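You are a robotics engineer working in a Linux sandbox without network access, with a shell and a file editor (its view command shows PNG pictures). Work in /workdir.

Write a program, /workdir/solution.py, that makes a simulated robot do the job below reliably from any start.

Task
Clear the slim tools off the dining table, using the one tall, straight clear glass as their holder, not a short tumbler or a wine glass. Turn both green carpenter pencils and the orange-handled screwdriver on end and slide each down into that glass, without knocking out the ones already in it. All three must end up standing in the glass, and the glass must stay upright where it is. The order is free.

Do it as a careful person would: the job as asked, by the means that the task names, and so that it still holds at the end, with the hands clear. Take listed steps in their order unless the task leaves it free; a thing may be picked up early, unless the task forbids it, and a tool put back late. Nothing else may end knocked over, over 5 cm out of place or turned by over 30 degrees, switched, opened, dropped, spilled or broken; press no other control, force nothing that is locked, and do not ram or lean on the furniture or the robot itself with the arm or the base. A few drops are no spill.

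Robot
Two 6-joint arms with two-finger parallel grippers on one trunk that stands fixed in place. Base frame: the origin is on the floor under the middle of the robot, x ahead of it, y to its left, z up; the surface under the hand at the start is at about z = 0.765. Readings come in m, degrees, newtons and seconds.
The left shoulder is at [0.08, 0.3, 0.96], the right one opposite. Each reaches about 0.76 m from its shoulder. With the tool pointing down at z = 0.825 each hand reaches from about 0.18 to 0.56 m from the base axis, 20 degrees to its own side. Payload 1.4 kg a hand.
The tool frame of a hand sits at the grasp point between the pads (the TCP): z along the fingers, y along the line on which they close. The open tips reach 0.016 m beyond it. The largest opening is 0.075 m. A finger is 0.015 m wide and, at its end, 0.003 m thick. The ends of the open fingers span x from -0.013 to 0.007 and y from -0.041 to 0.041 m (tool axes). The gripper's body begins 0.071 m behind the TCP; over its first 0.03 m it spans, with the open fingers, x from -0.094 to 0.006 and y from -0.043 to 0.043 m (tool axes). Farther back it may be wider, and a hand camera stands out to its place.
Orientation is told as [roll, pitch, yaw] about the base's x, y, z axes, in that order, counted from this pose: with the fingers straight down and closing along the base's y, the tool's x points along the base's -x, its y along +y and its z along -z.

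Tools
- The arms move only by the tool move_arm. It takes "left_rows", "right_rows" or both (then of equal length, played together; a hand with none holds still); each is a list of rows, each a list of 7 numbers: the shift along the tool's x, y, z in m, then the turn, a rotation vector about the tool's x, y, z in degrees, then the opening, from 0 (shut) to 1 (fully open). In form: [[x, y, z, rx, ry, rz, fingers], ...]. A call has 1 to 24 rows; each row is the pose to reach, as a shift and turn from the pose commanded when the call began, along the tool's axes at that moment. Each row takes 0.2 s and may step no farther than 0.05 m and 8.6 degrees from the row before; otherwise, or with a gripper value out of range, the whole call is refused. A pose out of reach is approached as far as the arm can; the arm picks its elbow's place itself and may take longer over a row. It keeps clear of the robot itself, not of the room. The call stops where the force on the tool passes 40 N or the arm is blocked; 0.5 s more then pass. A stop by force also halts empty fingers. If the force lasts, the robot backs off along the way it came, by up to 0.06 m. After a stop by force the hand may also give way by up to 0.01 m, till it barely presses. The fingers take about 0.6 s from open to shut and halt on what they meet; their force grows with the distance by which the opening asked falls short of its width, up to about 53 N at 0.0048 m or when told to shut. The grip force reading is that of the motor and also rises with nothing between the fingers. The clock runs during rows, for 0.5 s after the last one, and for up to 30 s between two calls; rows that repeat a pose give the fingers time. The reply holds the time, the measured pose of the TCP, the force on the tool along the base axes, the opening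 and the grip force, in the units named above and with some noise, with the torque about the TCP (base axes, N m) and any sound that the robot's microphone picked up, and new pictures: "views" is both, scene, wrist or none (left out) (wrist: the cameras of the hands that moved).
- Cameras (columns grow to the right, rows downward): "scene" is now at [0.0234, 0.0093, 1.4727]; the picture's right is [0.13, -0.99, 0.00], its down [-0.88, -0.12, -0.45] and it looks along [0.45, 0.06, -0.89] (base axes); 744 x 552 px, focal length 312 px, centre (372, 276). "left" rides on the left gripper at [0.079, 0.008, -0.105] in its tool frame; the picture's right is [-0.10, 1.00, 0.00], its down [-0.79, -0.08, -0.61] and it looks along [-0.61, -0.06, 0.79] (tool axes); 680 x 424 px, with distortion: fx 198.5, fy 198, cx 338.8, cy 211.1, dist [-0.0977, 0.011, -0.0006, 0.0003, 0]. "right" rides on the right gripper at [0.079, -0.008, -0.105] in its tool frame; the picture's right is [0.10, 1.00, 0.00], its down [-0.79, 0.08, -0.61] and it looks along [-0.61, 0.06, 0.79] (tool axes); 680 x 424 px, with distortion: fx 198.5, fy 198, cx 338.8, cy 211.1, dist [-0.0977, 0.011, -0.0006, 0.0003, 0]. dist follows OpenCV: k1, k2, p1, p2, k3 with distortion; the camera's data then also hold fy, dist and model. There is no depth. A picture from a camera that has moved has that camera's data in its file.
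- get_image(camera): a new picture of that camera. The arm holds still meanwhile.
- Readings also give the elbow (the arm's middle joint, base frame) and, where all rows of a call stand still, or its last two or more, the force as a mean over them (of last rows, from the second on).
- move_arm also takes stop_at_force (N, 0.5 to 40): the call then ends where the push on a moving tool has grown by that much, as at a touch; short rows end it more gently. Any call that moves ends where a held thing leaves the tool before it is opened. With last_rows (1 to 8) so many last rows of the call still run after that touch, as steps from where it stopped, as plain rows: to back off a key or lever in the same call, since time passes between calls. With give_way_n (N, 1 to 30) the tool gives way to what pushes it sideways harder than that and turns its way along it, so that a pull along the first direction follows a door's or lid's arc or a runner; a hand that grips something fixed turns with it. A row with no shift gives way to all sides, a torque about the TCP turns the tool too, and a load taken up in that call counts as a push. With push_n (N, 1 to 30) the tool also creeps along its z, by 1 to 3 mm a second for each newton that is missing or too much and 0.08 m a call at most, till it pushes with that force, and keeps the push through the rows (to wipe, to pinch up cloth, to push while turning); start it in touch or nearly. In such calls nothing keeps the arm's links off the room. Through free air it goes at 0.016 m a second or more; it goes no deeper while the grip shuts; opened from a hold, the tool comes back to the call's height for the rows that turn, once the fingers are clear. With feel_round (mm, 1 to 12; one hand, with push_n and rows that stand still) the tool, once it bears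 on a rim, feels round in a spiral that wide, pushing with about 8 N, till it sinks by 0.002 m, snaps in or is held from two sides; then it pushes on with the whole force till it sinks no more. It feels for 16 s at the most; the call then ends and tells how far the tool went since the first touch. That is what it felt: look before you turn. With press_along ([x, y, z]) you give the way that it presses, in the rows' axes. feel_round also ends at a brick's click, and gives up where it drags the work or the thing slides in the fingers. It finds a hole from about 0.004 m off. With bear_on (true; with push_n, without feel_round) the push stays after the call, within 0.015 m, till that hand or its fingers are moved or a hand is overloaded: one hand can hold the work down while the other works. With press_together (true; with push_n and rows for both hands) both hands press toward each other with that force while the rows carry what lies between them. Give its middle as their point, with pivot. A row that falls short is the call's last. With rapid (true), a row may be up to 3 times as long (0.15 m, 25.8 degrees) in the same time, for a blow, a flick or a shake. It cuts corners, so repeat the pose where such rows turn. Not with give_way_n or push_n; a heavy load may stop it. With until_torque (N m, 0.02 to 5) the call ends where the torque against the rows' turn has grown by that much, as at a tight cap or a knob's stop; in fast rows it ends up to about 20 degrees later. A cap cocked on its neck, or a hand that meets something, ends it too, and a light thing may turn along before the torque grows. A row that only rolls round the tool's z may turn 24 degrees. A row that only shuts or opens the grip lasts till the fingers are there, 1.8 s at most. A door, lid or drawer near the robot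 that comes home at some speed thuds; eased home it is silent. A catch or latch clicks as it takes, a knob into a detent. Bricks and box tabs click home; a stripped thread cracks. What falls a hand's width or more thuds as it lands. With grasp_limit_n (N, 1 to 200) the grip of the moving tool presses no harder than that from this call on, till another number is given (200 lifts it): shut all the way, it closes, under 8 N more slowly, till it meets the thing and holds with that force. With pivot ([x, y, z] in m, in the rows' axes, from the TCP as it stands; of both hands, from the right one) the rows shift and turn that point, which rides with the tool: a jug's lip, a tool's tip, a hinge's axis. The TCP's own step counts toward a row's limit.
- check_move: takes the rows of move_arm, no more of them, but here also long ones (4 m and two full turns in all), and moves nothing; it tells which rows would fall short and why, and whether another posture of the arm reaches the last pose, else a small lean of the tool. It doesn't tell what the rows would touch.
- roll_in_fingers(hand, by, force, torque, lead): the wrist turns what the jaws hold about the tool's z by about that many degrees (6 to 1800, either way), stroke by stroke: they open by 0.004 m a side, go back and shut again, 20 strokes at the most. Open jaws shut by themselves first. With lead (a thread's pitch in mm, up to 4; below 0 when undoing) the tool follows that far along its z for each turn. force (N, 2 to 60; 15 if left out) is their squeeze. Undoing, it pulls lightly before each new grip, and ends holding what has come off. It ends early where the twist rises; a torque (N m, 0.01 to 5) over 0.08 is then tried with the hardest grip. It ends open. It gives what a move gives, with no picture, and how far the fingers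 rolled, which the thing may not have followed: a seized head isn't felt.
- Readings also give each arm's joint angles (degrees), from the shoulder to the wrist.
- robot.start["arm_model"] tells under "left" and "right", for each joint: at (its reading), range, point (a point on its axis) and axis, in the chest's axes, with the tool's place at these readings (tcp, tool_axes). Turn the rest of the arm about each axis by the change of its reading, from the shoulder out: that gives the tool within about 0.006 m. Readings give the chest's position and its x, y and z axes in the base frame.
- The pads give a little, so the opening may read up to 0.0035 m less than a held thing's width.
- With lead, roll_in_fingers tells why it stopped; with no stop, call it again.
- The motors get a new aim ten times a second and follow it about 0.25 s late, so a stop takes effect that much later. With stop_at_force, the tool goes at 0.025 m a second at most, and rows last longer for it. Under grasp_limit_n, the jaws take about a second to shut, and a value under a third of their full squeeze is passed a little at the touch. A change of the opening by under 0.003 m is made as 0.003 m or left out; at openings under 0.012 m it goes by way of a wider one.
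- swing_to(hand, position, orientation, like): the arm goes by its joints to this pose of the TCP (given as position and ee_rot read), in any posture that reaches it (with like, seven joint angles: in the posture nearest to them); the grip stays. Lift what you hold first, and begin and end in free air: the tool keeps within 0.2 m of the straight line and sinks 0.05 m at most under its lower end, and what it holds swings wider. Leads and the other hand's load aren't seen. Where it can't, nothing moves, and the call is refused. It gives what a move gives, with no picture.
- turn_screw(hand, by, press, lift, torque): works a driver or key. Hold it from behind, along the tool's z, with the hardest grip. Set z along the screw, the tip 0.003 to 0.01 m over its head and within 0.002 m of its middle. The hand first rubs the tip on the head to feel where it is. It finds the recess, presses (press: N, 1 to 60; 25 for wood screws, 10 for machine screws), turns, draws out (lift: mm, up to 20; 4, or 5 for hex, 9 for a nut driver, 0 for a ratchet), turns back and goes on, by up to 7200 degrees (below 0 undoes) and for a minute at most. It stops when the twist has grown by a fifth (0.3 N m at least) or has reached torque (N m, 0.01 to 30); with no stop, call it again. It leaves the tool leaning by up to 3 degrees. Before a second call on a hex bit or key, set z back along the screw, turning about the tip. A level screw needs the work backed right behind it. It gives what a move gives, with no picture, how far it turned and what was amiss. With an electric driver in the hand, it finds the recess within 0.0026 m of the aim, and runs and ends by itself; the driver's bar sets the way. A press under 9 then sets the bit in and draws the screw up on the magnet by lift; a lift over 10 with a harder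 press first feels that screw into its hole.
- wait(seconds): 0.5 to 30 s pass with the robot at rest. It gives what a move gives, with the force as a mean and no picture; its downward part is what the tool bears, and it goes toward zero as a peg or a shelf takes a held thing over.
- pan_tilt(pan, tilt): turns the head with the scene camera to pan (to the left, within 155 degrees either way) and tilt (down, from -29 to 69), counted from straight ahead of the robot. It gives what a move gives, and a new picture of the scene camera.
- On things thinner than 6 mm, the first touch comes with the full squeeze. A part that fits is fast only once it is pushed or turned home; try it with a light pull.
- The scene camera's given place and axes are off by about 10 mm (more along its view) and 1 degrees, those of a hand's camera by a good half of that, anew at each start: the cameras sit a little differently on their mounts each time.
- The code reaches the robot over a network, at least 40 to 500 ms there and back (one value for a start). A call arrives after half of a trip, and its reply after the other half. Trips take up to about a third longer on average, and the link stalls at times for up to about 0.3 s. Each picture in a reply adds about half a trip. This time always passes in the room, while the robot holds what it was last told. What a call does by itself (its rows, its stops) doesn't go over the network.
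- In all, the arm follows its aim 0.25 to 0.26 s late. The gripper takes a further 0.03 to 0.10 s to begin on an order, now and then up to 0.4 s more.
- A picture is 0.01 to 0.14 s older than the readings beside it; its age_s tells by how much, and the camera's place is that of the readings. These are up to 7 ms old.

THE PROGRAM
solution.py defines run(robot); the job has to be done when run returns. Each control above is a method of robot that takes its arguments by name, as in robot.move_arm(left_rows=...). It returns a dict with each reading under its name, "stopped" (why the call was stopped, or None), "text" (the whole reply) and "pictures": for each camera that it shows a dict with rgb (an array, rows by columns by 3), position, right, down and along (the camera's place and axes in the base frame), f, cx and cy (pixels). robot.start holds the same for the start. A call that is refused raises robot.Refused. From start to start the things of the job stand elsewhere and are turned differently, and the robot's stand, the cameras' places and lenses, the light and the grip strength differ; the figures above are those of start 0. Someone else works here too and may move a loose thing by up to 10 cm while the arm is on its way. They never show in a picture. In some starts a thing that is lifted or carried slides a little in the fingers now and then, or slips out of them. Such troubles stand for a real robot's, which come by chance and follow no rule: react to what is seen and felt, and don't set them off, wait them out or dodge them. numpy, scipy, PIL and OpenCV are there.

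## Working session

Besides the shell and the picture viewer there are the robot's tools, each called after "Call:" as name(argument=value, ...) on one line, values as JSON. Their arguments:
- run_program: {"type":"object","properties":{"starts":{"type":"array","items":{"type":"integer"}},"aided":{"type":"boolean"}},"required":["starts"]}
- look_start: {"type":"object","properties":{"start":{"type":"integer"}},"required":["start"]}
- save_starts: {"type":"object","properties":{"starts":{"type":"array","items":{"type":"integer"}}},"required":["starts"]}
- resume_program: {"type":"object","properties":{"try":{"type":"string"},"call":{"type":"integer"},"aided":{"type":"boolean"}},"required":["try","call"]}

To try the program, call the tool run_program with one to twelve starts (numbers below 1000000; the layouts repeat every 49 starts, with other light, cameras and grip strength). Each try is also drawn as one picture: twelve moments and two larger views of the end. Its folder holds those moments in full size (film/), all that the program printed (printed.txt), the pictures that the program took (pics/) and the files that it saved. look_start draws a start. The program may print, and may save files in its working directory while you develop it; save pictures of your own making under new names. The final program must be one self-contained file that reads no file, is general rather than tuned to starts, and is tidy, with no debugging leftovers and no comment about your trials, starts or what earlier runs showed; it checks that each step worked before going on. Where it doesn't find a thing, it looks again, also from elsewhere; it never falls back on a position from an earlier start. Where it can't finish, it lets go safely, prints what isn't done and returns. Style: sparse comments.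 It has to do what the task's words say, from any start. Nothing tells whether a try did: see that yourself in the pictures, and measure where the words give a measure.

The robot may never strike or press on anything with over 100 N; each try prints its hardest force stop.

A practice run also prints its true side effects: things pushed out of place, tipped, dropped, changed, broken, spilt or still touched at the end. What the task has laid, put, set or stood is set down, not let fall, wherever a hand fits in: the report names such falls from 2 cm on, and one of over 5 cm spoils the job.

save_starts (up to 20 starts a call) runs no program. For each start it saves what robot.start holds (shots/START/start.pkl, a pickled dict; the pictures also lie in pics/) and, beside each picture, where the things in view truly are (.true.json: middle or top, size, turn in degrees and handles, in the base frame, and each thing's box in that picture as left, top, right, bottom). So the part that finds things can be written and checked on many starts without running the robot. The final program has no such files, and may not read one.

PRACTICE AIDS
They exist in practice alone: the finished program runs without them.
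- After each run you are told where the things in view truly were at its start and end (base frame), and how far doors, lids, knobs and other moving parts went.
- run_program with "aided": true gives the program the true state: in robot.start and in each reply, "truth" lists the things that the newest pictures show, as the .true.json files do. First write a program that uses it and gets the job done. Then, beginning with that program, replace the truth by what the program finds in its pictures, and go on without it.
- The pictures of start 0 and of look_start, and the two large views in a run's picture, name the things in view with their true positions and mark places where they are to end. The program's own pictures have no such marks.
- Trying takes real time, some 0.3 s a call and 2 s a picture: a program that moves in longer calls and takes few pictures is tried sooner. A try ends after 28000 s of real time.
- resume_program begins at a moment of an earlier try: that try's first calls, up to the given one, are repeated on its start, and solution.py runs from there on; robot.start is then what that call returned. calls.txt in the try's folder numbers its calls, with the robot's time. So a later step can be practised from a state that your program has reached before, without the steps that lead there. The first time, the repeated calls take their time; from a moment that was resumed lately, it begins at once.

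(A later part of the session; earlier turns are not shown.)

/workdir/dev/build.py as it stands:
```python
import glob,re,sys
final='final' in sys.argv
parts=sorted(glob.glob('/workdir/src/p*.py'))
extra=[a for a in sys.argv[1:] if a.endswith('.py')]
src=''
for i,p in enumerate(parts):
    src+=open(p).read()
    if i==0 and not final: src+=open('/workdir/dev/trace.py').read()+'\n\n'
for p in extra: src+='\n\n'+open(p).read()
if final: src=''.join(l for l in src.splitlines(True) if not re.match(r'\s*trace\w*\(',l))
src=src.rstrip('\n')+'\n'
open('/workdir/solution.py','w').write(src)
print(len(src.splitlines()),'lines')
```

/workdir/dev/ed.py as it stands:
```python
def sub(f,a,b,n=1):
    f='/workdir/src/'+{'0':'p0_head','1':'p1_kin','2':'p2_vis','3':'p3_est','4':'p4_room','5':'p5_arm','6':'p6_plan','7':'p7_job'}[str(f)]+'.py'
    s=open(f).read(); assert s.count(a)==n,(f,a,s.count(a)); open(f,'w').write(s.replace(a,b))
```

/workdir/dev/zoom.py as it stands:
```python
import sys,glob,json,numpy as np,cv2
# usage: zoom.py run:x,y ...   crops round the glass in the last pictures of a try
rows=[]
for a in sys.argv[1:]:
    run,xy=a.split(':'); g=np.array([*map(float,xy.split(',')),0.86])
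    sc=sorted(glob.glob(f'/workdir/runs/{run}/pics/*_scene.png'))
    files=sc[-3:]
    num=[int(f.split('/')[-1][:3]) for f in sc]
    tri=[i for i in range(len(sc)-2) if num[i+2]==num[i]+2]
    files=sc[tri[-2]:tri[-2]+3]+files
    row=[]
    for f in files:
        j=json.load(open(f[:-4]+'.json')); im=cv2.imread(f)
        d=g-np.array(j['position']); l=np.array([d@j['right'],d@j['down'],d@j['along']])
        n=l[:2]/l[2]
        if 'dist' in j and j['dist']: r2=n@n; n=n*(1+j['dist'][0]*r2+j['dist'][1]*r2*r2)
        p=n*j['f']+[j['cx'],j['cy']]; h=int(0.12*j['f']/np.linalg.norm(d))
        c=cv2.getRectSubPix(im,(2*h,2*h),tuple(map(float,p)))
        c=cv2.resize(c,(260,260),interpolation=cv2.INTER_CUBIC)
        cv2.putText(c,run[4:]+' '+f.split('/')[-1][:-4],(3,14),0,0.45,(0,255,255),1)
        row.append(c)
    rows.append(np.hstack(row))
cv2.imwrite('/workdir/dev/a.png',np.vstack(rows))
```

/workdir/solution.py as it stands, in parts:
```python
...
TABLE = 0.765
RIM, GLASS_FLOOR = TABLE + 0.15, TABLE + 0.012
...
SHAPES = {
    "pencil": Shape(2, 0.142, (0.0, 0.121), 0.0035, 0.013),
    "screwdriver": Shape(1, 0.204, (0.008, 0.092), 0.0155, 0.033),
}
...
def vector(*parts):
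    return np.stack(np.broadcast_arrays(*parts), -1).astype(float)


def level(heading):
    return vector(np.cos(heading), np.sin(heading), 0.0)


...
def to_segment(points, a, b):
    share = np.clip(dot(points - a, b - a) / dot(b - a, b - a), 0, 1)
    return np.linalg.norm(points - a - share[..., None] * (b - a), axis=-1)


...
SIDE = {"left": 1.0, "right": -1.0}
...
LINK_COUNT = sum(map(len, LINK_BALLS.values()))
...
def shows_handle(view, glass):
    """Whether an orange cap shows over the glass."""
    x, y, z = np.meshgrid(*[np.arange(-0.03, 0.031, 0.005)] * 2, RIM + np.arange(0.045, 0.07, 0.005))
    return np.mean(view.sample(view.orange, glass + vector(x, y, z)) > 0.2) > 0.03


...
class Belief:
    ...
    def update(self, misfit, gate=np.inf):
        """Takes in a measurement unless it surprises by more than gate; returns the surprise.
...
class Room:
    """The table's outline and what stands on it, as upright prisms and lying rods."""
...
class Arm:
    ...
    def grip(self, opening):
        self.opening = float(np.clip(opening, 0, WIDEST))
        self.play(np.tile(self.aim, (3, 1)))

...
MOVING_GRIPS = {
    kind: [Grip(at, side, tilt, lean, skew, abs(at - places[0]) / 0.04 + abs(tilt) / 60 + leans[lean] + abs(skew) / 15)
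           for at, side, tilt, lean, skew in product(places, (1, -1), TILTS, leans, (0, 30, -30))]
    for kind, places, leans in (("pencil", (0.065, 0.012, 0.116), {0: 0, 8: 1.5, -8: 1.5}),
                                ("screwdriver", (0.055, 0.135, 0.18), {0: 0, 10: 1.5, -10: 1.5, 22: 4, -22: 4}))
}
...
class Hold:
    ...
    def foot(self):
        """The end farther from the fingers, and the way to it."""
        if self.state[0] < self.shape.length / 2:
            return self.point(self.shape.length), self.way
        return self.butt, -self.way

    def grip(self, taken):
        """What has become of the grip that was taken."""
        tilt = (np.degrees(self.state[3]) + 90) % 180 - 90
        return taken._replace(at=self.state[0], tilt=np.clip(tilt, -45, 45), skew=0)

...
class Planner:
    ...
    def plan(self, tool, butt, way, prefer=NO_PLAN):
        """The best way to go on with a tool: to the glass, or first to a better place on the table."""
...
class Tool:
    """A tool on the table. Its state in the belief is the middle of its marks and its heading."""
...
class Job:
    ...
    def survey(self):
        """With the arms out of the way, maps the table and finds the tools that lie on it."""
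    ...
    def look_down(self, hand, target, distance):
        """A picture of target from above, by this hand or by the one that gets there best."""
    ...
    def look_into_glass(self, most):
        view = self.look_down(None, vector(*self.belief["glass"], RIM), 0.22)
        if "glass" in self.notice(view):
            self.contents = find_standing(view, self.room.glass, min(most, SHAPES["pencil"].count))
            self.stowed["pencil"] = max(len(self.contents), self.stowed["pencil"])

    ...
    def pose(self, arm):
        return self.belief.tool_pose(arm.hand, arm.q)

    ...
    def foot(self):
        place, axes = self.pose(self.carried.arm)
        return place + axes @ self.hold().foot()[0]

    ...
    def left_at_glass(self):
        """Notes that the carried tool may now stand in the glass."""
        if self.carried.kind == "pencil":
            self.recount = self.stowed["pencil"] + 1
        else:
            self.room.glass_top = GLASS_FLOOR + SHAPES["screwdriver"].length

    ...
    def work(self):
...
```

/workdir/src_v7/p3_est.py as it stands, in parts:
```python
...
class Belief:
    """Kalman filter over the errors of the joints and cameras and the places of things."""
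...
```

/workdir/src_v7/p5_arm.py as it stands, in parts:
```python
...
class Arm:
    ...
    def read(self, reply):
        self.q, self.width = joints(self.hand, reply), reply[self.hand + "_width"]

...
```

View /workdir/dev/a.png

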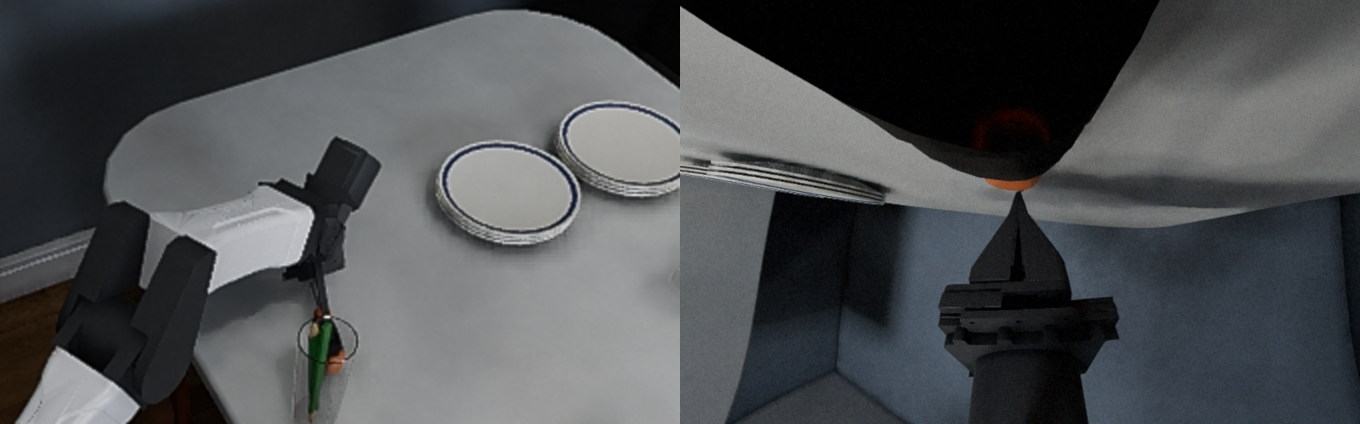

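```bash
cd /workdir/dev; python3 - <<'E'
from ed import sub
sub(6, """            gap = np.minimum.reduce([things.min((0, 2)), table[..., :LINK_COUNT].min((0, 2)), plate.min(-1)])
""", """            handle = [(butt + along * way)[able, None] for along in SHAPES[kind].marks]
            own = to_segment(centres, *handle) - radii - SHAPES[kind].height + 0.01
            links = np.minimum(table.min(0), own)[:, :LINK_COUNT]
            gap = np.minimum.reduce([things.min((0, 2)), links.min(-1), plate.min(-1)])
""")
sub(7, """    def search(self, kind):
""", """    def look_for_handle(self):
        \"\"\"To the head, a screwdriver that fell behind the glass may seem to stand in it.\"\"\"
        self.stowed["screwdriver"] = 1
        view = self.look_down(None, vector(*self.belief["glass"], self.room.glass_top), 0.22)
        if not shows_handle(view, self.room.glass):
            self.stowed["screwdriver"], self.room.glass_top = 0, RIM

    def search(self, kind):
""")
sub(7, """                if np.linalg.norm((self.foot() - self.room.glass)[:2]) < 0.08:
                    self.left_at_glass()
""", """                lifted = self.pose(self.carried.arm)[0][2] > TABLE + 0.1
                if lifted and np.linalg.norm((self.foot() - self.room.glass)[:2]) < 0.08:
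                    self.left_at_glass()
""")
sub(7, """            self.look_into_glass(most)
        self.survey()
""", """            self.look_into_glass(most)
        if self.room.glass_top > RIM and not self.stowed["screwdriver"]:
            self.look_for_handle()
        self.survey()
""")
E
cd ..; sed -n 1,50p src/p3_est.py; python3 dev/build.py final; OMP_NUM_THREADS=1 python3 - <<'E'
import numpy as np,pickle,glob,importlib.util,time
def load(p,n):
    s=importlib.util.spec_from_file_location(n,p); m=importlib.util.module_from_spec(s); s.loader.exec_module(m); return m
start=pickle.load(open(sorted(glob.glob('shots/*/start.pkl'))[0],'rb'))
rng=np.random.default_rng(1)
cases=[('screwdriver',0.634,0.106,24)]+[(k,rng.uniform(0.55,0.78),rng.uniform(-0.3,0.35),rng.uniform(-180,180)) for k in ['screwdriver']*9+['pencil']*4]
mods=[load(p,'m') for p in ('dev/final_040.py','solution.py')]
for kind,x,y,h in cases:
    out=[]
    for S in mods:
        b=S.Belief(start); r=S.Room(b); r.glass=np.array([0.475,0.075,0])
        r.inland=np.ones(r.cells.shape[:2])*0.3; r.free=r.inland; r.prisms=[]
        P=S.Planner(b,r); t=S.Tool(kind,'t'); way=S.level(np.radians(h)); butt=np.array([x,y,S.TABLE+t.shape.height])-way*t.shape.length/2
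        p=P.plan(t,butt,way); out.append(f"{p.cost:.1f} {p.hand} {tuple(p.grip[:5]) if p.grip else None} {'via' if p.target else 'direct'}")
    print(kind,round(x,2),round(y,2),round(h),'|',out[0],'|','same' if out[0]==out[1] else out[1])
E
```

```text
# Estimation

class Belief:
    """Kalman filter over the errors of the joints and cameras and the places of things."""

    def __init__(self, start):
        self.mean, self.cover, self.slots = np.zeros(0), np.zeros((0, 0)), {}
        self.reset("scene camera", np.zeros(6), [0.01, 0.01, 0.018] + [0.02] * 3)
        for hand in SIDE:
            self.reset(hand + " camera", np.zeros(6), [0.006] * 3 + [0.01] * 3)
            self.reset(hand + " offset", np.zeros(6), np.radians([1.4, 2.2, 2.2, 2.8, 2, 2.8]))
            self.reset(hand + " sag", np.radians([0, 0.08, 0.04, 0.65, 0.9, 0.4]),
                       np.radians([0, 0.03, 0.05, 0.25, 0.45, 0.5]))
            q = joints(hand, start)
            self.update(lambda s: (self.tool_pose(hand, q, s)[0] - forward(hand, q)[0]) / 0.004)

    def __getitem__(self, name):
        return self.mean[self.slots[name]]

    def reset(self, name, value, sigma):
        if name not in self.slots:
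            self.slots[name] = slice(len(self.mean), len(self.mean) + len(value))
            self.mean, self.cover = np.pad(self.mean, (0, len(value))), np.pad(self.cover, (0, len(value)))
        slot = self.slots[name]
        self.mean[slot] = value
        self.cover[slot, :] = self.cover[:, slot] = 0
        self.loosen(name, sigma)

    def loosen(self, name, sigma):
        slot = self.slots[name]
        self.cover[slot, slot] += np.eye(slot.stop - slot.start) * np.square(sigma)

    def update(self, misfit, gate=np.inf):
        """Takes in a measurement unless it surprises by more than gate; returns the surprise.

        misfit maps a batch of states to errors in standard deviations.
        """
        mean, nudges = self.mean, np.vstack([np.zeros(len(self.mean)), 1e-6 * np.eye(len(self.mean))])
        for _ in range(3):
            errors = misfit({name: (mean + nudges)[:, slot] for name, slot in self.slots.items()})
            slope = (errors[1:] - errors[0]).T / 1e-6
            news = errors[0] + slope @ (self.mean - mean)
            weight = np.linalg.inv(slope @ self.cover @ slope.T + np.eye(len(news)))
            gain = self.cover @ slope.T @ weight
            mean = self.mean - gain @ news
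        surprise = news @ weight @ news
        if surprise < gate:
            cover = self.cover - gain @ slope @ self.cover
            self.mean, self.cover = mean, (cover + cover.T) / 2
        return surprise
1751 lines
screwdriver 0.63 0.11 24 | 8.9 left (0.055, -1, -20, -10, 30) via | same
screwdriver 0.67 0.32 -128 | 5.5 left (0.055, 1, -45, 10, 0) via | same
screwdriver 0.77 -0.1 -28 | 10.8 right (0.055, -1, -52, 22, 0) via | same
screwdriver 0.74 -0.03 18 | 7.6 right (0.055, -1, -52, 0, 0) via | same
screwdriver 0.56 0.19 14 | 3.1 left (0.055, -1, 0, 0, 0) via | same
screwdriver 0.63 0.21 -71 | 0.6 left (0.05, 1, 25, 0, 0) direct | same
screwdriver 0.65 -0.21 -35 | 3.5 right (0.055, -1, -35, 0, 0) via | same
screwdriver 0.6 -0.13 90 | 1.6 right (0.05, 1, 25, -6, 0) direct | same
screwdriver 0.61 0.02 173 | 8.9 right (0.055, 1, -45, -10, 30) via | same
screwdriver 0.77 0.17 15 | 7.8 left (0.055, -1, -52, -10, 0) via | same
pencil 0.61 -0.2 169 | 4.0 right (0.065, 1, -35, 0, 0) via | same
pencil 0.67 -0.22 44 | 4.1 right (0.065, -1, -45, 0, 0) via | same
pencil 0.73 0.1 150 | 6.2 left (0.116, 1, -45, 0, 0) via | same
pencil 0.56 0.04 -15 | 8.5 right (0.116, -1, -45, 8, 30) via | same
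```

```bash
cd /workdir/dev; python3 - <<'E'
from ed import sub
sub(6, """            handle = [(butt + along * way)[able, None] for along in SHAPES[kind].marks]
            own = to_segment(centres, *handle) - radii - SHAPES[kind].height + 0.01
            links = np.minimum(table.min(0), own)[:, :LINK_COUNT]
            gap = np.minimum.reduce([things.min((0, 2)), links.min(-1), plate.min(-1)])
""", """            gap = np.minimum.reduce([things.min((0, 2)), table[..., :LINK_COUNT].min((0, 2)), plate.min(-1)])
""")
sub(6, """{0: 0, 10: 1.5, -10: 1.5, 22: 4, -22: 4}))
}
""", """{0: 0, 10: 1.5, -10: 1.5, 22: 4, -22: 4}))
}
# A flat grip on the shaft from the handle's side would set the camera down on the handle.
MOVING_GRIPS["screwdriver"] = [g for g in MOVING_GRIPS["screwdriver"] if g.at < 0.1 or g.side > 0 or g.tilt >= -35]
""")
E
cat > resume_wrap.py <<'E'
class Proxy:
    def __init__(self, robot):
        self.robot = robot
        start = dict(robot.start)
        for hand in SIDE:
            robot.swing_to(hand=hand, position=start[hand + "_position"], orientation=start[hand + "_ee_rot"], like=start[hand + "_joint angles"])
        pictures = {}
        for camera in ("scene", "left", "right"):
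            start = dict(robot.get_image(camera=camera))
            pictures.update(start["pictures"])
        start["pictures"] = pictures
        self.start = start

    def __getattr__(self, name):
        return getattr(self.robot, name)


def run(robot):
    job = Job(Proxy(robot))
    job.first_views = []
    job.survey()
    job.tools = []
    job.stowed["pencil"] = 2
    job.look_into_glass(2)
    job.room.glass_top = GLASS_FLOOR + SHAPES["screwdriver"].length
    job.unfold = lambda: None
    old = job.look_for_handle
    def spy():
        old()
        print("look_for_handle ->", job.stowed, job.room.glass_top)
    job.look_for_handle = spy
    job.work()
E
cd ..; python3 dev/build.py final; diff solution.py dev/final_040.py; cp solution.py dev/final_next.py; python3 dev/build.py dev/resume_wrap.py
```

```text
1750 lines
828,829d827
< # A flat grip on the shaft from the handle's side would set the camera down on the handle.
< MOVING_GRIPS["screwdriver"] = [g for g in MOVING_GRIPS["screwdriver"] if g.at < 0.1 or g.side > 0 or g.tilt >= -35]
1346,1352d1343
<     def look_for_handle(self):
<         """To the head, a screwdriver that fell behind the glass may seem to stand in it."""
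<         self.stowed["screwdriver"] = 1
<         view = self.look_down(None, vector(*self.belief["glass"], self.room.glass_top), 0.22)
<         if not shows_handle(view, self.room.glass):
<             self.stowed["screwdriver"], self.room.glass_top = 0, RIM
< 
1675,1676c1666
<                 lifted = self.pose(self.carried.arm)[0][2] > TABLE + 0.1
<                 if lifted and np.linalg.norm((self.foot() - self.room.glass)[:2]) < 0.08:
---
>                 if np.linalg.norm((self.foot() - self.room.glass)[:2]) < 0.08:
1716,1717d1705
<         if self.room.glass_top > RIM and not self.stowed["screwdriver"]:
<             self.look_for_handle()
1870 lines
```

Call:
resume_program(try="040_start480244", call=160)

```text
start 480244: the program crashed; ended at 410 s after 5 calls; force stops 0; side effects: none; picture: runs/042_start480244/film.png
truly, at the start (base frame, m): carpenter pencil middle [0.426, -0.093, 0.768], turned -23.0 degrees; tall glass middle [0.475, 0.075, 0.84], turned 123.0 degrees; carpenter pencil middle [0.348, -0.199, 0.768], turned 75.0 degrees; cross screwdriver middle [0.572, 0.21, 0.78], turned 24.0 degrees; vegetable oil bottle middle [0.328, -0.45, 0.905], turned 56.0 degrees; elderflower bottle middle [0.266, -0.512, 0.918], turned 64.0 degrees; bottle tray middle [0.233, -0.544, 0.775], turned 45.0 degrees; wine glass middle [0.51, -0.605, 0.852], turned 48.0 degrees; condiment bottle middle [0.204, -0.574, 0.885], turned 40.0 degrees; lid middle [0.204, -0.574, 0.996], turned 40.0 degrees; wine glass middle [0.451, -0.662, 0.852], turned 47.0 degrees; tumbler middle [0.647, -0.562, 0.813], turned 51.0 degrees; tumbler middle [0.715, -0.502, 0.813], turned 51.0 degrees; wine glass middle [0.569, -0.664, 0.852],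 turned 49.0 degrees; tumbler middle [0.779, -0.434, 0.813], turned 47.0 degrees; balsamic bottle middle [0.141, -0.636, 0.913], turned 35.0 degrees
truly, at the end (base frame, m): carpenter pencil middle [0.478, 0.079, 0.846], turned -171.0 degrees; tall glass middle [0.475, 0.075, 0.84], turned 123.0 degrees; carpenter pencil middle [0.484, 0.085, 0.847], turned 56.0 degrees; cross screwdriver middle [0.634, 0.106, 0.777], turned 24.0 degrees
Traceback (most recent call last):
  File "solution.py", line 1857, in run
    job = Job(Proxy(robot))
  File "solution.py", line 1150, in __init__
    self.arms = {hand: Arm(robot, hand) for hand in SIDE}
                       ~~~^^^^^^^^^^^^^
  File "solution.py", line 800, in __init__
    self.read(robot.start)
    ~~~~~~~~~^^^^^^^^^^^^^
  File "solution.py", line 805, in read
    self.q, self.width = joints(self.hand, reply), reply[self.hand + "_width"]
                         ~~~~~~^^^^^^^^^^^^^^^^^^
  File "solution.py", line 146, in joints
    a, side = reply[hand + "_joint angles"], SIDE[hand]
              ~~~~~^^^^^^^^^^^^^^^^^^^^^^^^
KeyError: 'left_joint angles'
```

```bash
cd /workdir; cp dev/final_next.py solution.py; grep -n "plan\|SETBACK\|PLACED\|RELEASE\|look " runs/042*/log.txt | cut -c1-170 | head -70
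```

```text
(no output)
```

```bash
cd /workdir; python3 - <<'E'
s=open('dev/resume_wrap.py').read()
s=s.replace("""            start = dict(robot.get_image(camera=camera))
            pictures.update(start["pictures"])
""","""            pictures.update(robot.get_image(camera=camera)["pictures"])
        start = dict(robot.wait(seconds=1))
""")
open('dev/resume_wrap.py','w').write(s)
E
python3 dev/build.py dev/resume_wrap.py
```

```text
1870 lines
```

Call:
resume_program(try="040_start480244", call=160)

```text
start 480244: the program ran to its end; ended at 789 s after 160 calls; force stops 0; side effects: none; picture: runs/043_start480244/film.png
truly, at the start (base frame, m): carpenter pencil middle [0.426, -0.093, 0.768], turned -23.0 degrees; tall glass middle [0.475, 0.075, 0.84], turned 123.0 degrees; carpenter pencil middle [0.348, -0.199, 0.768], turned 75.0 degrees; cross screwdriver middle [0.572, 0.21, 0.78], turned 24.0 degrees; vegetable oil bottle middle [0.328, -0.45, 0.905], turned 56.0 degrees; elderflower bottle middle [0.266, -0.512, 0.918], turned 64.0 degrees; bottle tray middle [0.233, -0.544, 0.775], turned 45.0 degrees; wine glass middle [0.51, -0.605, 0.852], turned 48.0 degrees; condiment bottle middle [0.204, -0.574, 0.885], turned 40.0 degrees; lid middle [0.204, -0.574, 0.996], turned 40.0 degrees; wine glass middle [0.451, -0.662, 0.852], turned 47.0 degrees; tumbler middle [0.647, -0.562, 0.813], turned 51.0 degrees; tumbler middle [0.715, -0.502, 0.813], turned 51.0 degrees; wine glass middle [0.569, -0.664, 0.852], turned 49.0 degrees; tumbler middle [0.779, -0.434, 0.813], turned 47.0 degrees; balsamic bottle middle [0.141, -0.636, 0.913], turned 35.0 degrees
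truly, at the end (base frame, m): carpenter pencil middle [0.478, 0.079, 0.846], turned -171.0 degrees; tall glass middle [0.475, 0.075, 0.84], turned 123.0 degrees; carpenter pencil middle [0.484, 0.085, 0.847], turned 56.0 degrees; cross screwdriver middle [0.471, 0.08, 0.879], turned -52.0 degrees; lid middle [0.328, -0.45, 1.036], turned 56.0 degrees; lid middle [0.266, -0.512, 1.06], turned 64.0 degrees
look_for_handle -> {'pencil': 2, 'screwdriver': 0} 0.915
Setback: the right arm was stopped: stopped in row 11 (right hand): the held thing left the tool; the commanded pose is now the measured one
All three stand in the glass.
```

```bash
cd /workdir; cp dev/final_next.py solution.py; grep -n "plan\|SETBACK\|PLACED\|RELEASE\|look " runs/043*/log.txt | cut -c1-170 | head -70
```

```text
5:[  6  426.6]    PLACED screwdriver 1 [0.6087 0.1124 0.7805]
6:[  6  426.6]   look scene {'screwdriver 1'} | screwdriver 1: at [0.654 0.134]
9:[  6  426.6]   look scene {'screwdriver 1'} | screwdriver 1: at [0.659 0.131]
12:[  6  426.6]   look scene {'screwdriver 1'} | screwdriver 1: at [0.656 0.128]
15:[  6  426.6]   look scene set() | screwdriver 1: at [0.656 0.128]
23:[ 10  442.1]   look left {'glass', 'screwdriver 1'} | screwdriver 1: at [0.641 0.113] | glass at [0.482 0.077]
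29:[ 13  448.7]    PLACED screwdriver 2 [0.5924 0.0899 0.7805]
30:[ 13  448.7]   look left {'glass', 'screwdriver 2'} | screwdriver 2: at [0.64  0.114] | glass at [0.481 0.077]
43:[ 24  481.2]   look scene {'glass'} | screwdriver 2: at [0.64  0.114] | glass at [0.481 0.077]
47:[ 24  481.2]   look scene {'glass'} | screwdriver 2: at [0.64  0.114] | glass at [0.481 0.077]
51:[ 24  481.2]   look scene {'glass'} | screwdriver 2: at [0.641 0.114] | glass at [0.482 0.077]
54:[ 24  481.2]   look scene set() | screwdriver 2: at [0.641 0.114] | glass at [0.482 0.077]
61:[ 28  495.5]    PLACED screwdriver 3 [0.5991 0.0886 0.7805]
62:[ 28  495.5]   look right {'glass', 'screwdriver 3'} | screwdriver 3: at [0.648 0.111] | glass at [0.482 0.079]
69:[ 31  508.5]   look right {'glass', 'screwdriver 3'} | screwdriver 3: at [0.642 0.114] | glass at [0.479 0.078]
75:[ 34  514.1]   look right {'glass', 'screwdriver 3'} | screwdriver 3: at [0.641 0.113] | glass at [0.479 0.078]
83:[ 36  527.4]   look scene {'glass'} | screwdriver 3: at [0.641 0.113] | glass at [0.479 0.078]
86:[ 38  530.4]   look right {'screwdriver 3'} | screwdriver 3: at [0.642 0.112] | glass at [0.479 0.077]
92:[ 41  544.2]   look right {'screwdriver 3'} | screwdriver 3: at [0.642 0.114] | glass at [0.48  0.079]
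97:[ 44  548.8]   look right {'screwdriver 3'} | screwdriver 3: at [0.642 0.114] | glass at [0.48  0.079]
109:[ 50  561.3] SETBACK the right arm was stopped: stopped in row 11 (right hand): the held thing left the tool; the commanded pose is now the measured one
120:[ 60  586.3]    PLACED screwdriver 4 [ 0.5286 -0.0195  0.7805]
121:[ 60  586.3]   look scene {'glass', 'screwdriver 4'} | screwdriver 4: at [0.567 0.016] | glass at [0.481 0.079]
125:[ 60  586.3]   look scene {'glass', 'screwdriver 4'} | screwdriver 4: at [0.567 0.016] | glass at [0.481 0.079]
129:[ 60  586.3]   look scene {'glass', 'screwdriver 4'} | screwdriver 4: at [0.567 0.016] | glass at [0.481 0.079]
132:[ 60  586.3]   look scene {'screwdriver 4'} | screwdriver 4: at [0.567 0.016] | glass at [0.481 0.079]
140:[ 62  601.3]   look scene {'glass', 'screwdriver 4'} | screwdriver 4: at [0.567 0.016] | glass at [0.482 0.079]
144:[ 64  604.2]   look right {'screwdriver 4'} | screwdriver 4: at [0.567 0.015] | glass at [0.481 0.078]
150:[ 67  614.9]   look right {'screwdriver 4'} | screwdriver 4: at [0.567 0.015] | glass at [0.481 0.078]
155:[ 70  619.4]   look right {'screwdriver 4'} | screwdriver 4: at [0.567 0.014] | glass at [0.481 0.078]
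175:[ 79  633.1]   look both (True, False) | glass at [0.481 0.078]
195:[ 94  668.1]    PLACED screwdriver 5 [ 0.4695 -0.0587  0.7805]
196:[ 94  668.1]   look scene {'glass', 'screwdriver 5'} | screwdriver 5: at [ 0.518 -0.038] | glass at [0.481 0.078]
200:[ 94  668.1]   look scene {'glass', 'screwdriver 5'} | screwdriver 5: at [ 0.518 -0.038] | glass at [0.481 0.078]
204:[ 94  668.1]   look scene {'glass', 'screwdriver 5'} | screwdriver 5: at [ 0.518 -0.038] | glass at [0.481 0.078]
207:[ 94  668.1]   look scene {'screwdriver 5'} | screwdriver 5: at [ 0.518 -0.038] | glass at [0.481 0.078]
214:[ 98  681.2]   look left {'screwdriver 5'} | screwdriver 5: at [ 0.518 -0.038] | glass at [0.482 0.078]
220:[101  686.9]   look left {'glass', 'screwdriver 5'} | screwdriver 5: at [ 0.517 -0.037] | glass at [0.481 0.08 ]
228:[103  696.5]   look scene {'glass', 'screwdriver 5'} | screwdriver 5: at [ 0.518 -0.037] | glass at [0.482 0.079]
232:[105  699.4]   look left {'glass', 'screwdriver 5'} | screwdriver 5: at [ 0.517 -0.037] | glass at [0.482 0.08 ]
240:[109  711.6]   look left {'glass', 'screwdriver 5'} | screwdriver 5: at [ 0.516 -0.035] | glass at [0.481 0.081]
244:[112  716.1]   look left {'screwdriver 5'} | screwdriver 5: at [ 0.516 -0.035] | glass at [0.481 0.082]
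268:[121  733.2]   look both (True, True) | glass at [0.481 0.082]
283:[125  739.1]   look both (True, True) | glass at [0.481 0.082]
309:[134  750.5]   look both (True, True) | glass at [0.481 0.082]
335:[143  762.5]    RELEASE at 1.8397
347:[154  789.3]   look scene {'glass'} | glass at [0.481 0.082]
351:[154  789.3]   look scene {'glass'} | glass at [0.481 0.082]
355:[154  789.3]   look scene {'glass'} | glass at [0.481 0.082]
358:[154  789.3]   look scene set() | glass at [0.481 0.082]
```

```bash
cd /workdir; python3 dev/build.py final; cmp solution.py dev/final_next.py; awk 'length>120' solution.py; grep -n "trace\|truth\|open(" solution.py; python3 -m py_compile solution.py && echo ok; cp solution.py dev/final_044.py; rm -rf src_v8; cp -r src src_v8; OMP_NUM_THREADS=1 python3 dev/zoom.py 040_start504111:0.422,0.181 040_start319865:0.301,-0.188 040_start329304:0.517,0.063 040_start580447:0.301,-0.188; python3 - <<'E'
import cv2,random
a=cv2.imread('/workdir/dev/a.png'); cv2.imwrite('/workdir/dev/a.png',cv2.resize(a[:,:1300],None,fx=0.8,fy=0.8,interpolation=cv2.INTER_AREA))
random.seed(9)
for L in ([44,44,2,24,28,29,38,42,46,1,36,18],[3,8,13,19,0,4,10,17,32,45,48,47],[5,6,7,9,11,12,14,15,16,20,21,22]):
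    print([49*random.randint(10,20000)+l for l in L])
E
```

```text
1750 lines
ok
[743913, 599902, 429389, 222925, 299369, 10809, 543742, 807807, 745091, 971377, 130278, 536813]
[890431, 66158, 609034, 272508, 726229, 678997, 252801, 270938, 382673, 82953, 178653, 213148]
[813356, 948499, 102172, 616478, 163720, 468011, 329588, 360606, 677686, 141336, 428771, 337485]
```

View /workdir/dev/a.png

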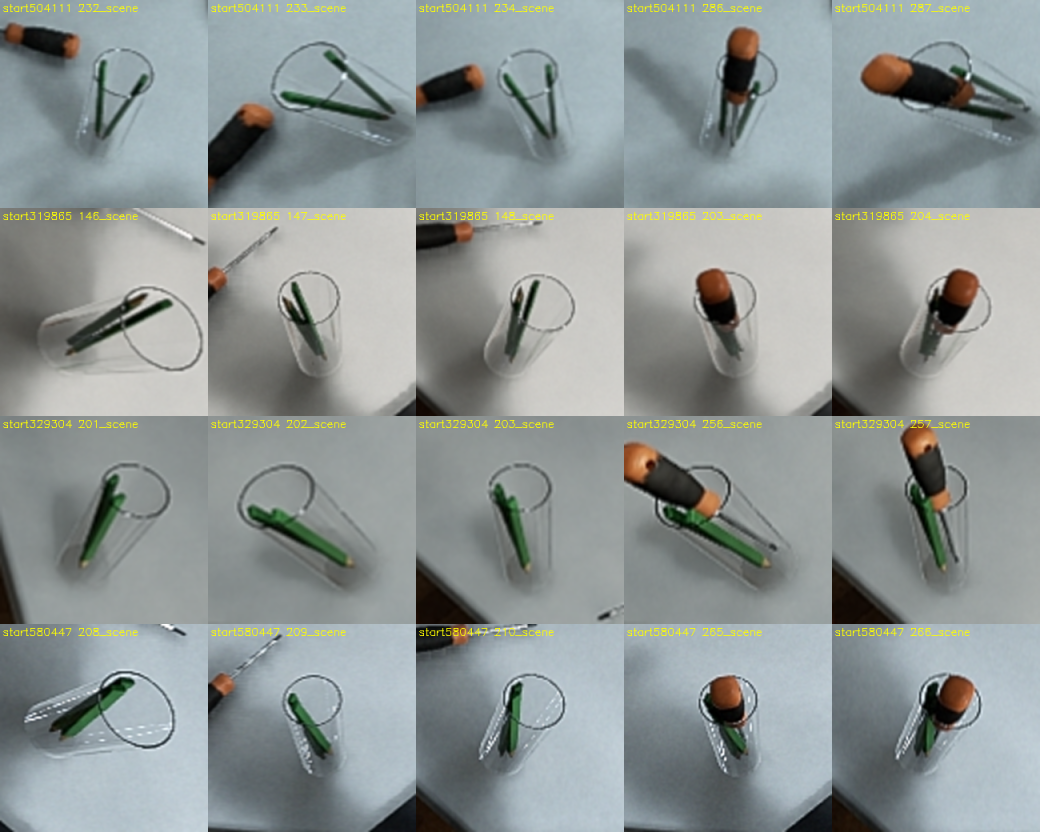

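Call:
run_program(starts=[743913,599902,429389,222925,299369,10809,543742,807807,745091,971377,130278,536813])

```text
start 743913: the program ran to its end; ended at 683 s after 294 calls; force stops 0; side effects: none; picture: runs/044_start743913/film.png
truly, at the start (base frame, m): carpenter pencil middle [0.426, -0.093, 0.768], turned -23.0 degrees; tall glass middle [0.475, 0.075, 0.84], turned 123.0 degrees; carpenter pencil middle [0.348, -0.199, 0.768], turned 75.0 degrees; cross screwdriver middle [0.572, 0.21, 0.78], turned 24.0 degrees; vegetable oil bottle middle [0.328, -0.45, 0.905], turned 56.0 degrees; elderflower bottle middle [0.266, -0.512, 0.918], turned 64.0 degrees; bottle tray middle [0.233, -0.544, 0.775], turned 45.0 degrees; wine glass middle [0.51, -0.605, 0.852], turned 48.0 degrees; condiment bottle middle [0.204, -0.574, 0.885], turned 40.0 degrees; lid middle [0.204, -0.574, 0.996], turned 40.0 degrees; wine glass middle [0.451, -0.662, 0.852], turned 47.0 degrees; tumbler middle [0.647, -0.562, 0.813], turned 51.0 degrees; tumbler middle [0.715, -0.502, 0.813], turned 51.0 degrees; wine glass middle [0.569, -0.664, 0.852], turned 49.0 degrees; tumbler middle [0.779, -0.434, 0.813], turned 47.0 degrees; balsamic bottle middle [0.141, -0.636, 0.913], turned 35.0 degrees
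truly, at the end (base frame, m): carpenter pencil middle [0.481, 0.084, 0.847], turned -102.0 degrees; tall glass middle [0.475, 0.075, 0.84], turned 123.0 degrees; carpenter pencil middle [0.481, 0.075, 0.847], turned 64.0 degrees; cross screwdriver middle [0.466, 0.065, 0.879], turned -57.0 degrees; lid middle [0.328, -0.45, 1.036], turned 56.0 degrees; lid middle [0.266, -0.512, 1.06], turned 64.0 degrees
Setback: the right arm was stopped: stopped in row 5 (right hand): the held thing left the tool; the commanded pose is now the measured one
Setback: the pencil is no longer where it was
Setback: the left arm was stopped: stopped in row 5 (left hand): the held thing left the tool; the commanded pose is now the measured one
All three stand in the glass.

start 599902: the program ran to its end; ended at 603 s after 279 calls; force stops 0; side effects: none; picture: runs/044_start599902/film.png
truly, at the start (base frame, m): carpenter pencil middle [0.426, -0.093, 0.768], turned -23.0 degrees; tall glass middle [0.475, 0.075, 0.84], turned 123.0 degrees; carpenter pencil middle [0.348, -0.199, 0.768], turned 75.0 degrees; cross screwdriver middle [0.572, 0.21, 0.78], turned 24.0 degrees; vegetable oil bottle middle [0.328, -0.45, 0.905], turned 56.0 degrees; elderflower bottle middle [0.266, -0.512, 0.918], turned 64.0 degrees; bottle tray middle [0.233, -0.544, 0.775], turned 45.0 degrees; wine glass middle [0.51, -0.605, 0.852], turned 48.0 degrees; condiment bottle middle [0.204, -0.574, 0.885], turned 40.0 degrees; wine glass middle [0.451, -0.662, 0.852], turned 47.0 degrees; tumbler middle [0.647, -0.562, 0.813], turned 51.0 degrees; tumbler middle [0.715, -0.502, 0.813], turned 51.0 degrees; wine glass middle [0.569, -0.664, 0.852], turned 49.0 degrees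; tumbler middle [0.779, -0.434, 0.813], turned 47.0 degrees; balsamic bottle middle [0.141, -0.636, 0.913], turned 35.0 degrees; wine glass middle [0.512, -0.722, 0.852], turned 44.0 degrees
truly, at the end (base frame, m): tall glass middle [0.475, 0.075, 0.84], turned 123.0 degrees; cross screwdriver middle [0.473, 0.077, 0.878], turned -141.0 degrees; lid middle [0.328, -0.45, 1.036], turned 56.0 degrees; lid middle [0.266, -0.512, 1.06], turned 64.0 degrees
Setback: the left arm was stopped: stopped in row 5 (left hand): the held thing left the tool; the commanded pose is now the measured one
All three stand in the glass.

start 429389: the program ran to its end; ended at 766 s after 338 calls; force stops 0; side effects: none; picture: runs/044_start429389/film.png
truly, at the start (base frame, m): carpenter pencil middle [0.57, -0.048, 0.768], turned 26.0 degrees; tall glass middle [0.481, 0.089, 0.84], turned 64.0 degrees; carpenter pencil middle [0.783, -0.216, 0.768], turned -165.0 degrees; cross screwdriver middle [0.476, 0.279, 0.78], turned -30.0 degrees; blue-rimmed plate middle [0.661, 0.449, 0.786], turned 134.0 degrees; blue-rimmed plate middle [0.66, 0.449, 0.78], turned 136.0 degrees; blue-rimmed plate middle [0.66, 0.449, 0.773], turned 136.0 degrees
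truly, at the end (base frame, m): carpenter pencil middle [0.488, 0.078, 0.847], turned 118.0 degrees; tall glass middle [0.481, 0.089, 0.84], turned 64.0 degrees; carpenter pencil middle [0.484, 0.084, 0.847], turned 144.0 degrees; cross screwdriver middle [0.472, 0.093, 0.878], turned 76.0 degrees
Setback: the right arm was stopped: stopped in row 8 (right hand): the held thing left the tool; the commanded pose is now the measured one
Setback: the right arm was stopped: stopped in row 5 (right hand): the held thing left the tool; the commanded pose is now the measured one
All three stand in the glass.

start 222925: the program ran to its end; ended at 605 s after 251 calls; force stops 0; side effects: none; picture: runs/044_start222925/film.png
truly, at the start (base frame, m): carpenter pencil middle [0.475, -0.067, 0.768], turned -45.0 degrees; tall glass middle [0.517, 0.063, 0.84], turned -30.0 degrees; carpenter pencil middle [0.292, -0.197, 0.768], turned 170.0 degrees; cross screwdriver middle [0.738, 0.25, 0.78], turned 160.0 degrees; vegetable oil bottle middle [0.328, -0.52, 0.905], turned 56.0 degrees; elderflower bottle middle [0.266, -0.583, 0.918], turned 64.0 degrees; lid middle [0.266, -0.583, 1.06], turned 64.0 degrees; bottle tray middle [0.233, -0.615, 0.775], turned 45.0 degrees; wine glass middle [0.51, -0.675, 0.852], turned 48.0 degrees; condiment bottle middle [0.204, -0.645, 0.885], turned 40.0 degrees; lid middle [0.204, -0.645, 0.996], turned 40.0 degrees; tumbler middle [0.647, -0.632, 0.813], turned 51.0 degrees; tumbler middle [0.715, -0.572, 0.813], turned 51.0 degrees; wine glass middle [0.451, -0.733, 0.852], turned 47.0 degrees; tumbler middle [0.779, -0.505, 0.813], turned 47.0 degrees
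truly, at the end (base frame, m): carpenter pencil middle [0.506, 0.074, 0.847], turned -117.0 degrees; tall glass middle [0.517, 0.063, 0.84], turned -30.0 degrees; cross screwdriver middle [0.52, 0.056, 0.878], turned -131.0 degrees; lid middle [0.328, -0.52, 1.036], turned 56.0 degrees; lid middle [0.266, -0.583, 1.06], turned 64.0 degrees
Setback: the right arm was stopped: stopped in row 5 (right hand): the held thing left the tool; the commanded pose is now the measured one
All three stand in the glass.

start 299369: the program ran to its end; ended at 671 s after 306 calls; force stops 0; side effects: none; picture: runs/044_start299369/film.png
truly, at the start (base frame, m): carpenter pencil middle [0.336, 0.129, 0.768], turned 19.0 degrees; tall glass middle [0.318, 0.24, 0.84], turned -39.0 degrees; carpenter pencil middle [0.567, 0.122, 0.768], turned 73.0 degrees; cross screwdriver middle [0.207, 0.518, 0.78], turned -5.0 degrees; blue-rimmed plate middle [0.414, 0.697, 0.786], turned 134.0 degrees; blue-rimmed plate middle [0.413, 0.696, 0.78], turned 136.0 degrees; blue-rimmed plate middle [0.413, 0.697, 0.773], turned 136.0 degrees; tumbler middle [0.687, 0.602, 0.813], turned 136.0 degrees; tumbler middle [0.753, 0.532, 0.813], turned 137.0 degrees; vegetable oil bottle middle [0.768, 0.081, 0.905], turned 146.0 degrees
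truly, at the end (base frame, m): carpenter pencil middle [0.313, 0.251, 0.847], turned -45.0 degrees; tall glass middle [0.318, 0.24, 0.84], turned -39.0 degrees; carpenter pencil middle [0.315, 0.243, 0.847], turned -44.0 degrees; cross screwdriver middle [0.323, 0.241, 0.877], turned -138.0 degrees
Setback: the pencil cannot be brought to the glass as it is held
Setback: the pencil cannot be brought to the glass as it is held
Setback: the pencil cannot be brought to the glass as it is held
All three stand in the glass.

start 10809: the program ran to its end; ended at 514 s after 246 calls; force stops 0; side effects: none; picture: runs/044_start10809/film.png
truly, at the start (base frame, m): carpenter pencil middle [0.233, -0.13, 0.768], turned -102.0 degrees; tall glass middle [0.321, -0.195, 0.84], turned -148.0 degrees; carpenter pencil middle [0.225, -0.384, 0.768], turned 123.0 degrees; cross screwdriver middle [0.526, 0.05, 0.78], turned 171.0 degrees; blue-rimmed plate middle [0.626, -0.414, 0.786], turned 44.0 degrees; blue-rimmed plate middle [0.625, -0.413, 0.78], turned 46.0 degrees; blue-rimmed plate middle [0.626, -0.413, 0.773], turned 46.0 degrees; tumbler middle [0.531, -0.687, 0.813], turned 46.0 degrees
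truly, at the end (base frame, m): carpenter pencil middle [0.326, -0.184, 0.847], turned -118.0 degrees; tall glass middle [0.321, -0.195, 0.84], turned -148.0 degrees; carpenter pencil middle [0.325, -0.194, 0.846], turned -169.0 degrees; cross screwdriver middle [0.316, -0.194, 0.876], turned -46.0 degrees
Setback: the left arm was stopped: stopped in row 5 (left hand): the held thing left the tool; the commanded pose is now the measured one
All three stand in the glass.

start 543742: the program ran to its end; ended at 554 s after 260 calls; force stops 0; side effects: none; picture: runs/044_start543742/film.png
truly, at the start (base frame, m): carpenter pencil middle [0.501, -0.152, 0.768], turned -54.0 degrees; tall glass middle [0.433, -0.004, 0.84], turned 106.0 degrees; carpenter pencil middle [0.322, -0.19, 0.768], turned 118.0 degrees; cross screwdriver middle [0.593, 0.22, 0.78], turned 79.0 degrees; vegetable oil bottle middle [0.187, -0.591, 0.905], turned 56.0 degrees; tumbler middle [0.638, -0.576, 0.813], turned 47.0 degrees; tumbler middle [0.708, -0.51, 0.813], turned 46.0 degrees; tumbler middle [0.574, -0.643, 0.813], turned 51.0 degrees; blue-rimmed plate middle [0.803, -0.237, 0.786], turned 44.0 degrees; tumbler middle [0.505, -0.703, 0.813], turned 51.0 degrees; blue-rimmed plate middle [0.802, -0.236, 0.78], turned 46.0 degrees; blue-rimmed plate middle [0.803, -0.236, 0.773], turned 46.0 degrees; elderflower bottle middle [0.124, -0.653, 0.918], turned 64.0 degrees; wine glass middle [0.369, -0.746, 0.852], turned 48.0 degrees
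truly, at the end (base frame, m): carpenter pencil middle [0.431, 0.005, 0.847], turned -127.0 degrees; tall glass middle [0.433, -0.004, 0.84], turned 105.0 degrees; carpenter pencil middle [0.442, 0.004, 0.847], turned -127.0 degrees; cross screwdriver middle [0.426, -0.004, 0.876], turned -46.0 degrees
Setback: the right arm was stopped: stopped in row 5 (right hand): the held thing left the tool; the commanded pose is now the measured one
All three stand in the glass.

start 807807: the program ran to its end; ended at 458 s after 210 calls; force stops 0; side effects: none; picture: runs/044_start807807/film.png
truly, at the start (base frame, m): carpenter pencil middle [0.215, -0.35, 0.768], turned -27.0 degrees; tall glass middle [0.301, -0.188, 0.84], turned -39.0 degrees; carpenter pencil middle [0.087, -0.51, 0.768], turned -3.0 degrees; cross screwdriver middle [0.474, -0.158, 0.78], turned -79.0 degrees; blue-rimmed plate middle [0.697, -0.414, 0.786], turned 44.0 degrees; blue-rimmed plate middle [0.696, -0.413, 0.78], turned 46.0 degrees; blue-rimmed plate middle [0.697, -0.413, 0.773], turned 46.0 degrees; tumbler middle [0.602, -0.687, 0.813], turned 46.0 degrees
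truly, at the end (base frame, m): carpenter pencil middle [0.309, -0.178, 0.847], turned 51.0 degrees; tall glass middle [0.301, -0.188, 0.84], turned -39.0 degrees; carpenter pencil middle [0.297, -0.178, 0.847], turned 46.0 degrees; cross screwdriver middle [0.302, -0.196, 0.879], turned -116.0 degrees
Setback: the right arm was stopped: stopped in row 6 (right hand): the held thing left the tool; the commanded pose is now the measured one
All three stand in the glass.

start 745091: the program ran to its end; ended at 926 s after 398 calls; force stops 0; side effects: none; picture: runs/044_start745091/film.png
truly, at the start (base frame, m): carpenter pencil middle [0.688, -0.053, 0.768], turned 55.0 degrees; tall glass middle [0.53, 0.034, 0.84], turned -102.0 degrees; carpenter pencil middle [0.729, -0.262, 0.768], turned 156.0 degrees; cross screwdriver middle [0.315, 0.319, 0.78], turned 3.0 degrees; blue-rimmed plate middle [0.661, 0.449, 0.786], turned 134.0 degrees; blue-rimmed plate middle [0.66, 0.449, 0.78], turned 136.0 degrees; blue-rimmed plate middle [0.66, 0.449, 0.773], turned 136.0 degrees
truly, at the end (base frame, m): carpenter pencil middle [0.535, 0.038, 0.846], turned 162.0 degrees; tall glass middle [0.53, 0.034, 0.84], turned -102.0 degrees; carpenter pencil middle [0.538, 0.028, 0.847], turned 105.0 degrees; cross screwdriver middle [0.519, 0.031, 0.879], turned 134.0 degrees
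Setback: the pencil is no longer where it was
Setback: the pencil cannot be brought to the glass as it is held
Setback: the pencil cannot be brought to the glass as it is held
Setback: the pencil cannot be brought to the glass as it is held
Setback: the left arm was stopped: stopped in row 7 (left hand): the held thing left the tool; the commanded pose is now the measured one
Setback: the left arm was stopped: stopped in row 5 (left hand): the held thing left the tool; the commanded pose is now the measured one
All three stand in the glass.

start 971377: the program ran to its end; ended at 1772 s after 750 calls; force stops 0; side effects: none; picture: runs/044_start971377/film.png
truly, at the start (base frame, m): carpenter pencil middle [0.094, -0.48, 0.768], turned 147.0 degrees; tall glass middle [0.224, -0.233, 0.84], turned 108.0 degrees; carpenter pencil middle [0.151, -0.575, 0.768], turned -132.0 degrees; cross screwdriver middle [0.409, -0.092, 0.78], turned 58.0 degrees; blue-rimmed plate middle [0.697, -0.414, 0.786], turned 44.0 degrees; blue-rimmed plate middle [0.696, -0.413, 0.78], turned 46.0 degrees; blue-rimmed plate middle [0.697, -0.413, 0.773], turned 46.0 degrees; tumbler middle [0.602, -0.687, 0.813], turned 46.0 degrees
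truly, at the end (base frame, m): carpenter pencil middle [0.273, -0.445, 0.768], turned 89.0 degrees; tall glass middle [0.224, -0.233, 0.84], turned 108.0 degrees; carpenter pencil middle [0.561, -0.047, 0.768], turned -91.0 degrees; cross screwdriver middle [0.409, -0.092, 0.78], turned 58.0 degrees
Setback: the pencil is no longer where it was
Setback: the pencil is no longer where it was
Not done: 2 pencil and 1 screwdriver not in the glass

start 130278: the program ran to its end; ended at 605 s after 262 calls; force stops 0; side effects: none; picture: runs/044_start130278/film.png
truly, at the start (base frame, m): carpenter pencil middle [0.552, -0.097, 0.768], turned 165.0 degrees; tall glass middle [0.703, -0.019, 0.84], turned -32.0 degrees; carpenter pencil middle [0.543, -0.401, 0.768], turned 114.0 degrees; cross screwdriver middle [0.498, 0.351, 0.78], turned -35.0 degrees; vegetable oil bottle middle [0.6, -0.536, 0.905], turned 101.0 degrees; lid middle [0.6, -0.536, 1.036], turned 101.0 degrees; elderflower bottle middle [0.6, -0.624, 0.918], turned 109.0 degrees; lid middle [0.6, -0.624, 1.06], turned 109.0 degrees; blue-rimmed plate middle [0.785, 0.15, 0.786], turned 89.0 degrees; blue-rimmed plate middle [0.784, 0.15, 0.78], turned 91.0 degrees; blue-rimmed plate middle [0.784, 0.151, 0.773], turned 91.0 degrees; bottle tray middle [0.6, -0.67, 0.775], turned 90.0 degrees
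truly, at the end (base frame, m): carpenter pencil middle [0.716, -0.016, 0.847], turned -104.0 degrees; tall glass middle [0.703, -0.019, 0.84], turned -32.0 degrees; carpenter pencil middle [0.709, -0.019, 0.847], turned -141.0 degrees; cross screwdriver middle [0.697, -0.024, 0.879], turned 171.0 degrees
All three stand in the glass.

start 536813: the program ran to its end; ended at 496 s after 245 calls; force stops 0; side effects: none; picture: runs/044_start536813/film.png
truly, at the start (base frame, m): carpenter pencil middle [0.565, -0.283, 0.768], turned -180.0 degrees; tall glass middle [0.534, -0.174, 0.84], turned -91.0 degrees; carpenter pencil middle [0.539, -0.321, 0.768], turned -1.0 degrees; cross screwdriver middle [0.558, 0.288, 0.78], turned 107.0 degrees; vegetable oil bottle middle [0.6, -0.586, 0.905], turned 101.0 degrees; lid middle [0.6, -0.586, 1.036], turned 101.0 degrees; elderflower bottle middle [0.6, -0.674, 0.918], turned 109.0 degrees
truly, at the end (base frame, m): tall glass middle [0.534, -0.174, 0.84], turned -91.0 degrees; carpenter pencil middle [0.54, -0.177, 0.847], turned 122.0 degrees; cross screwdriver middle [0.528, -0.16, 0.879], turned 108.0 degrees
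Setback: the pencil is no longer where it was
All three stand in the glass.
```

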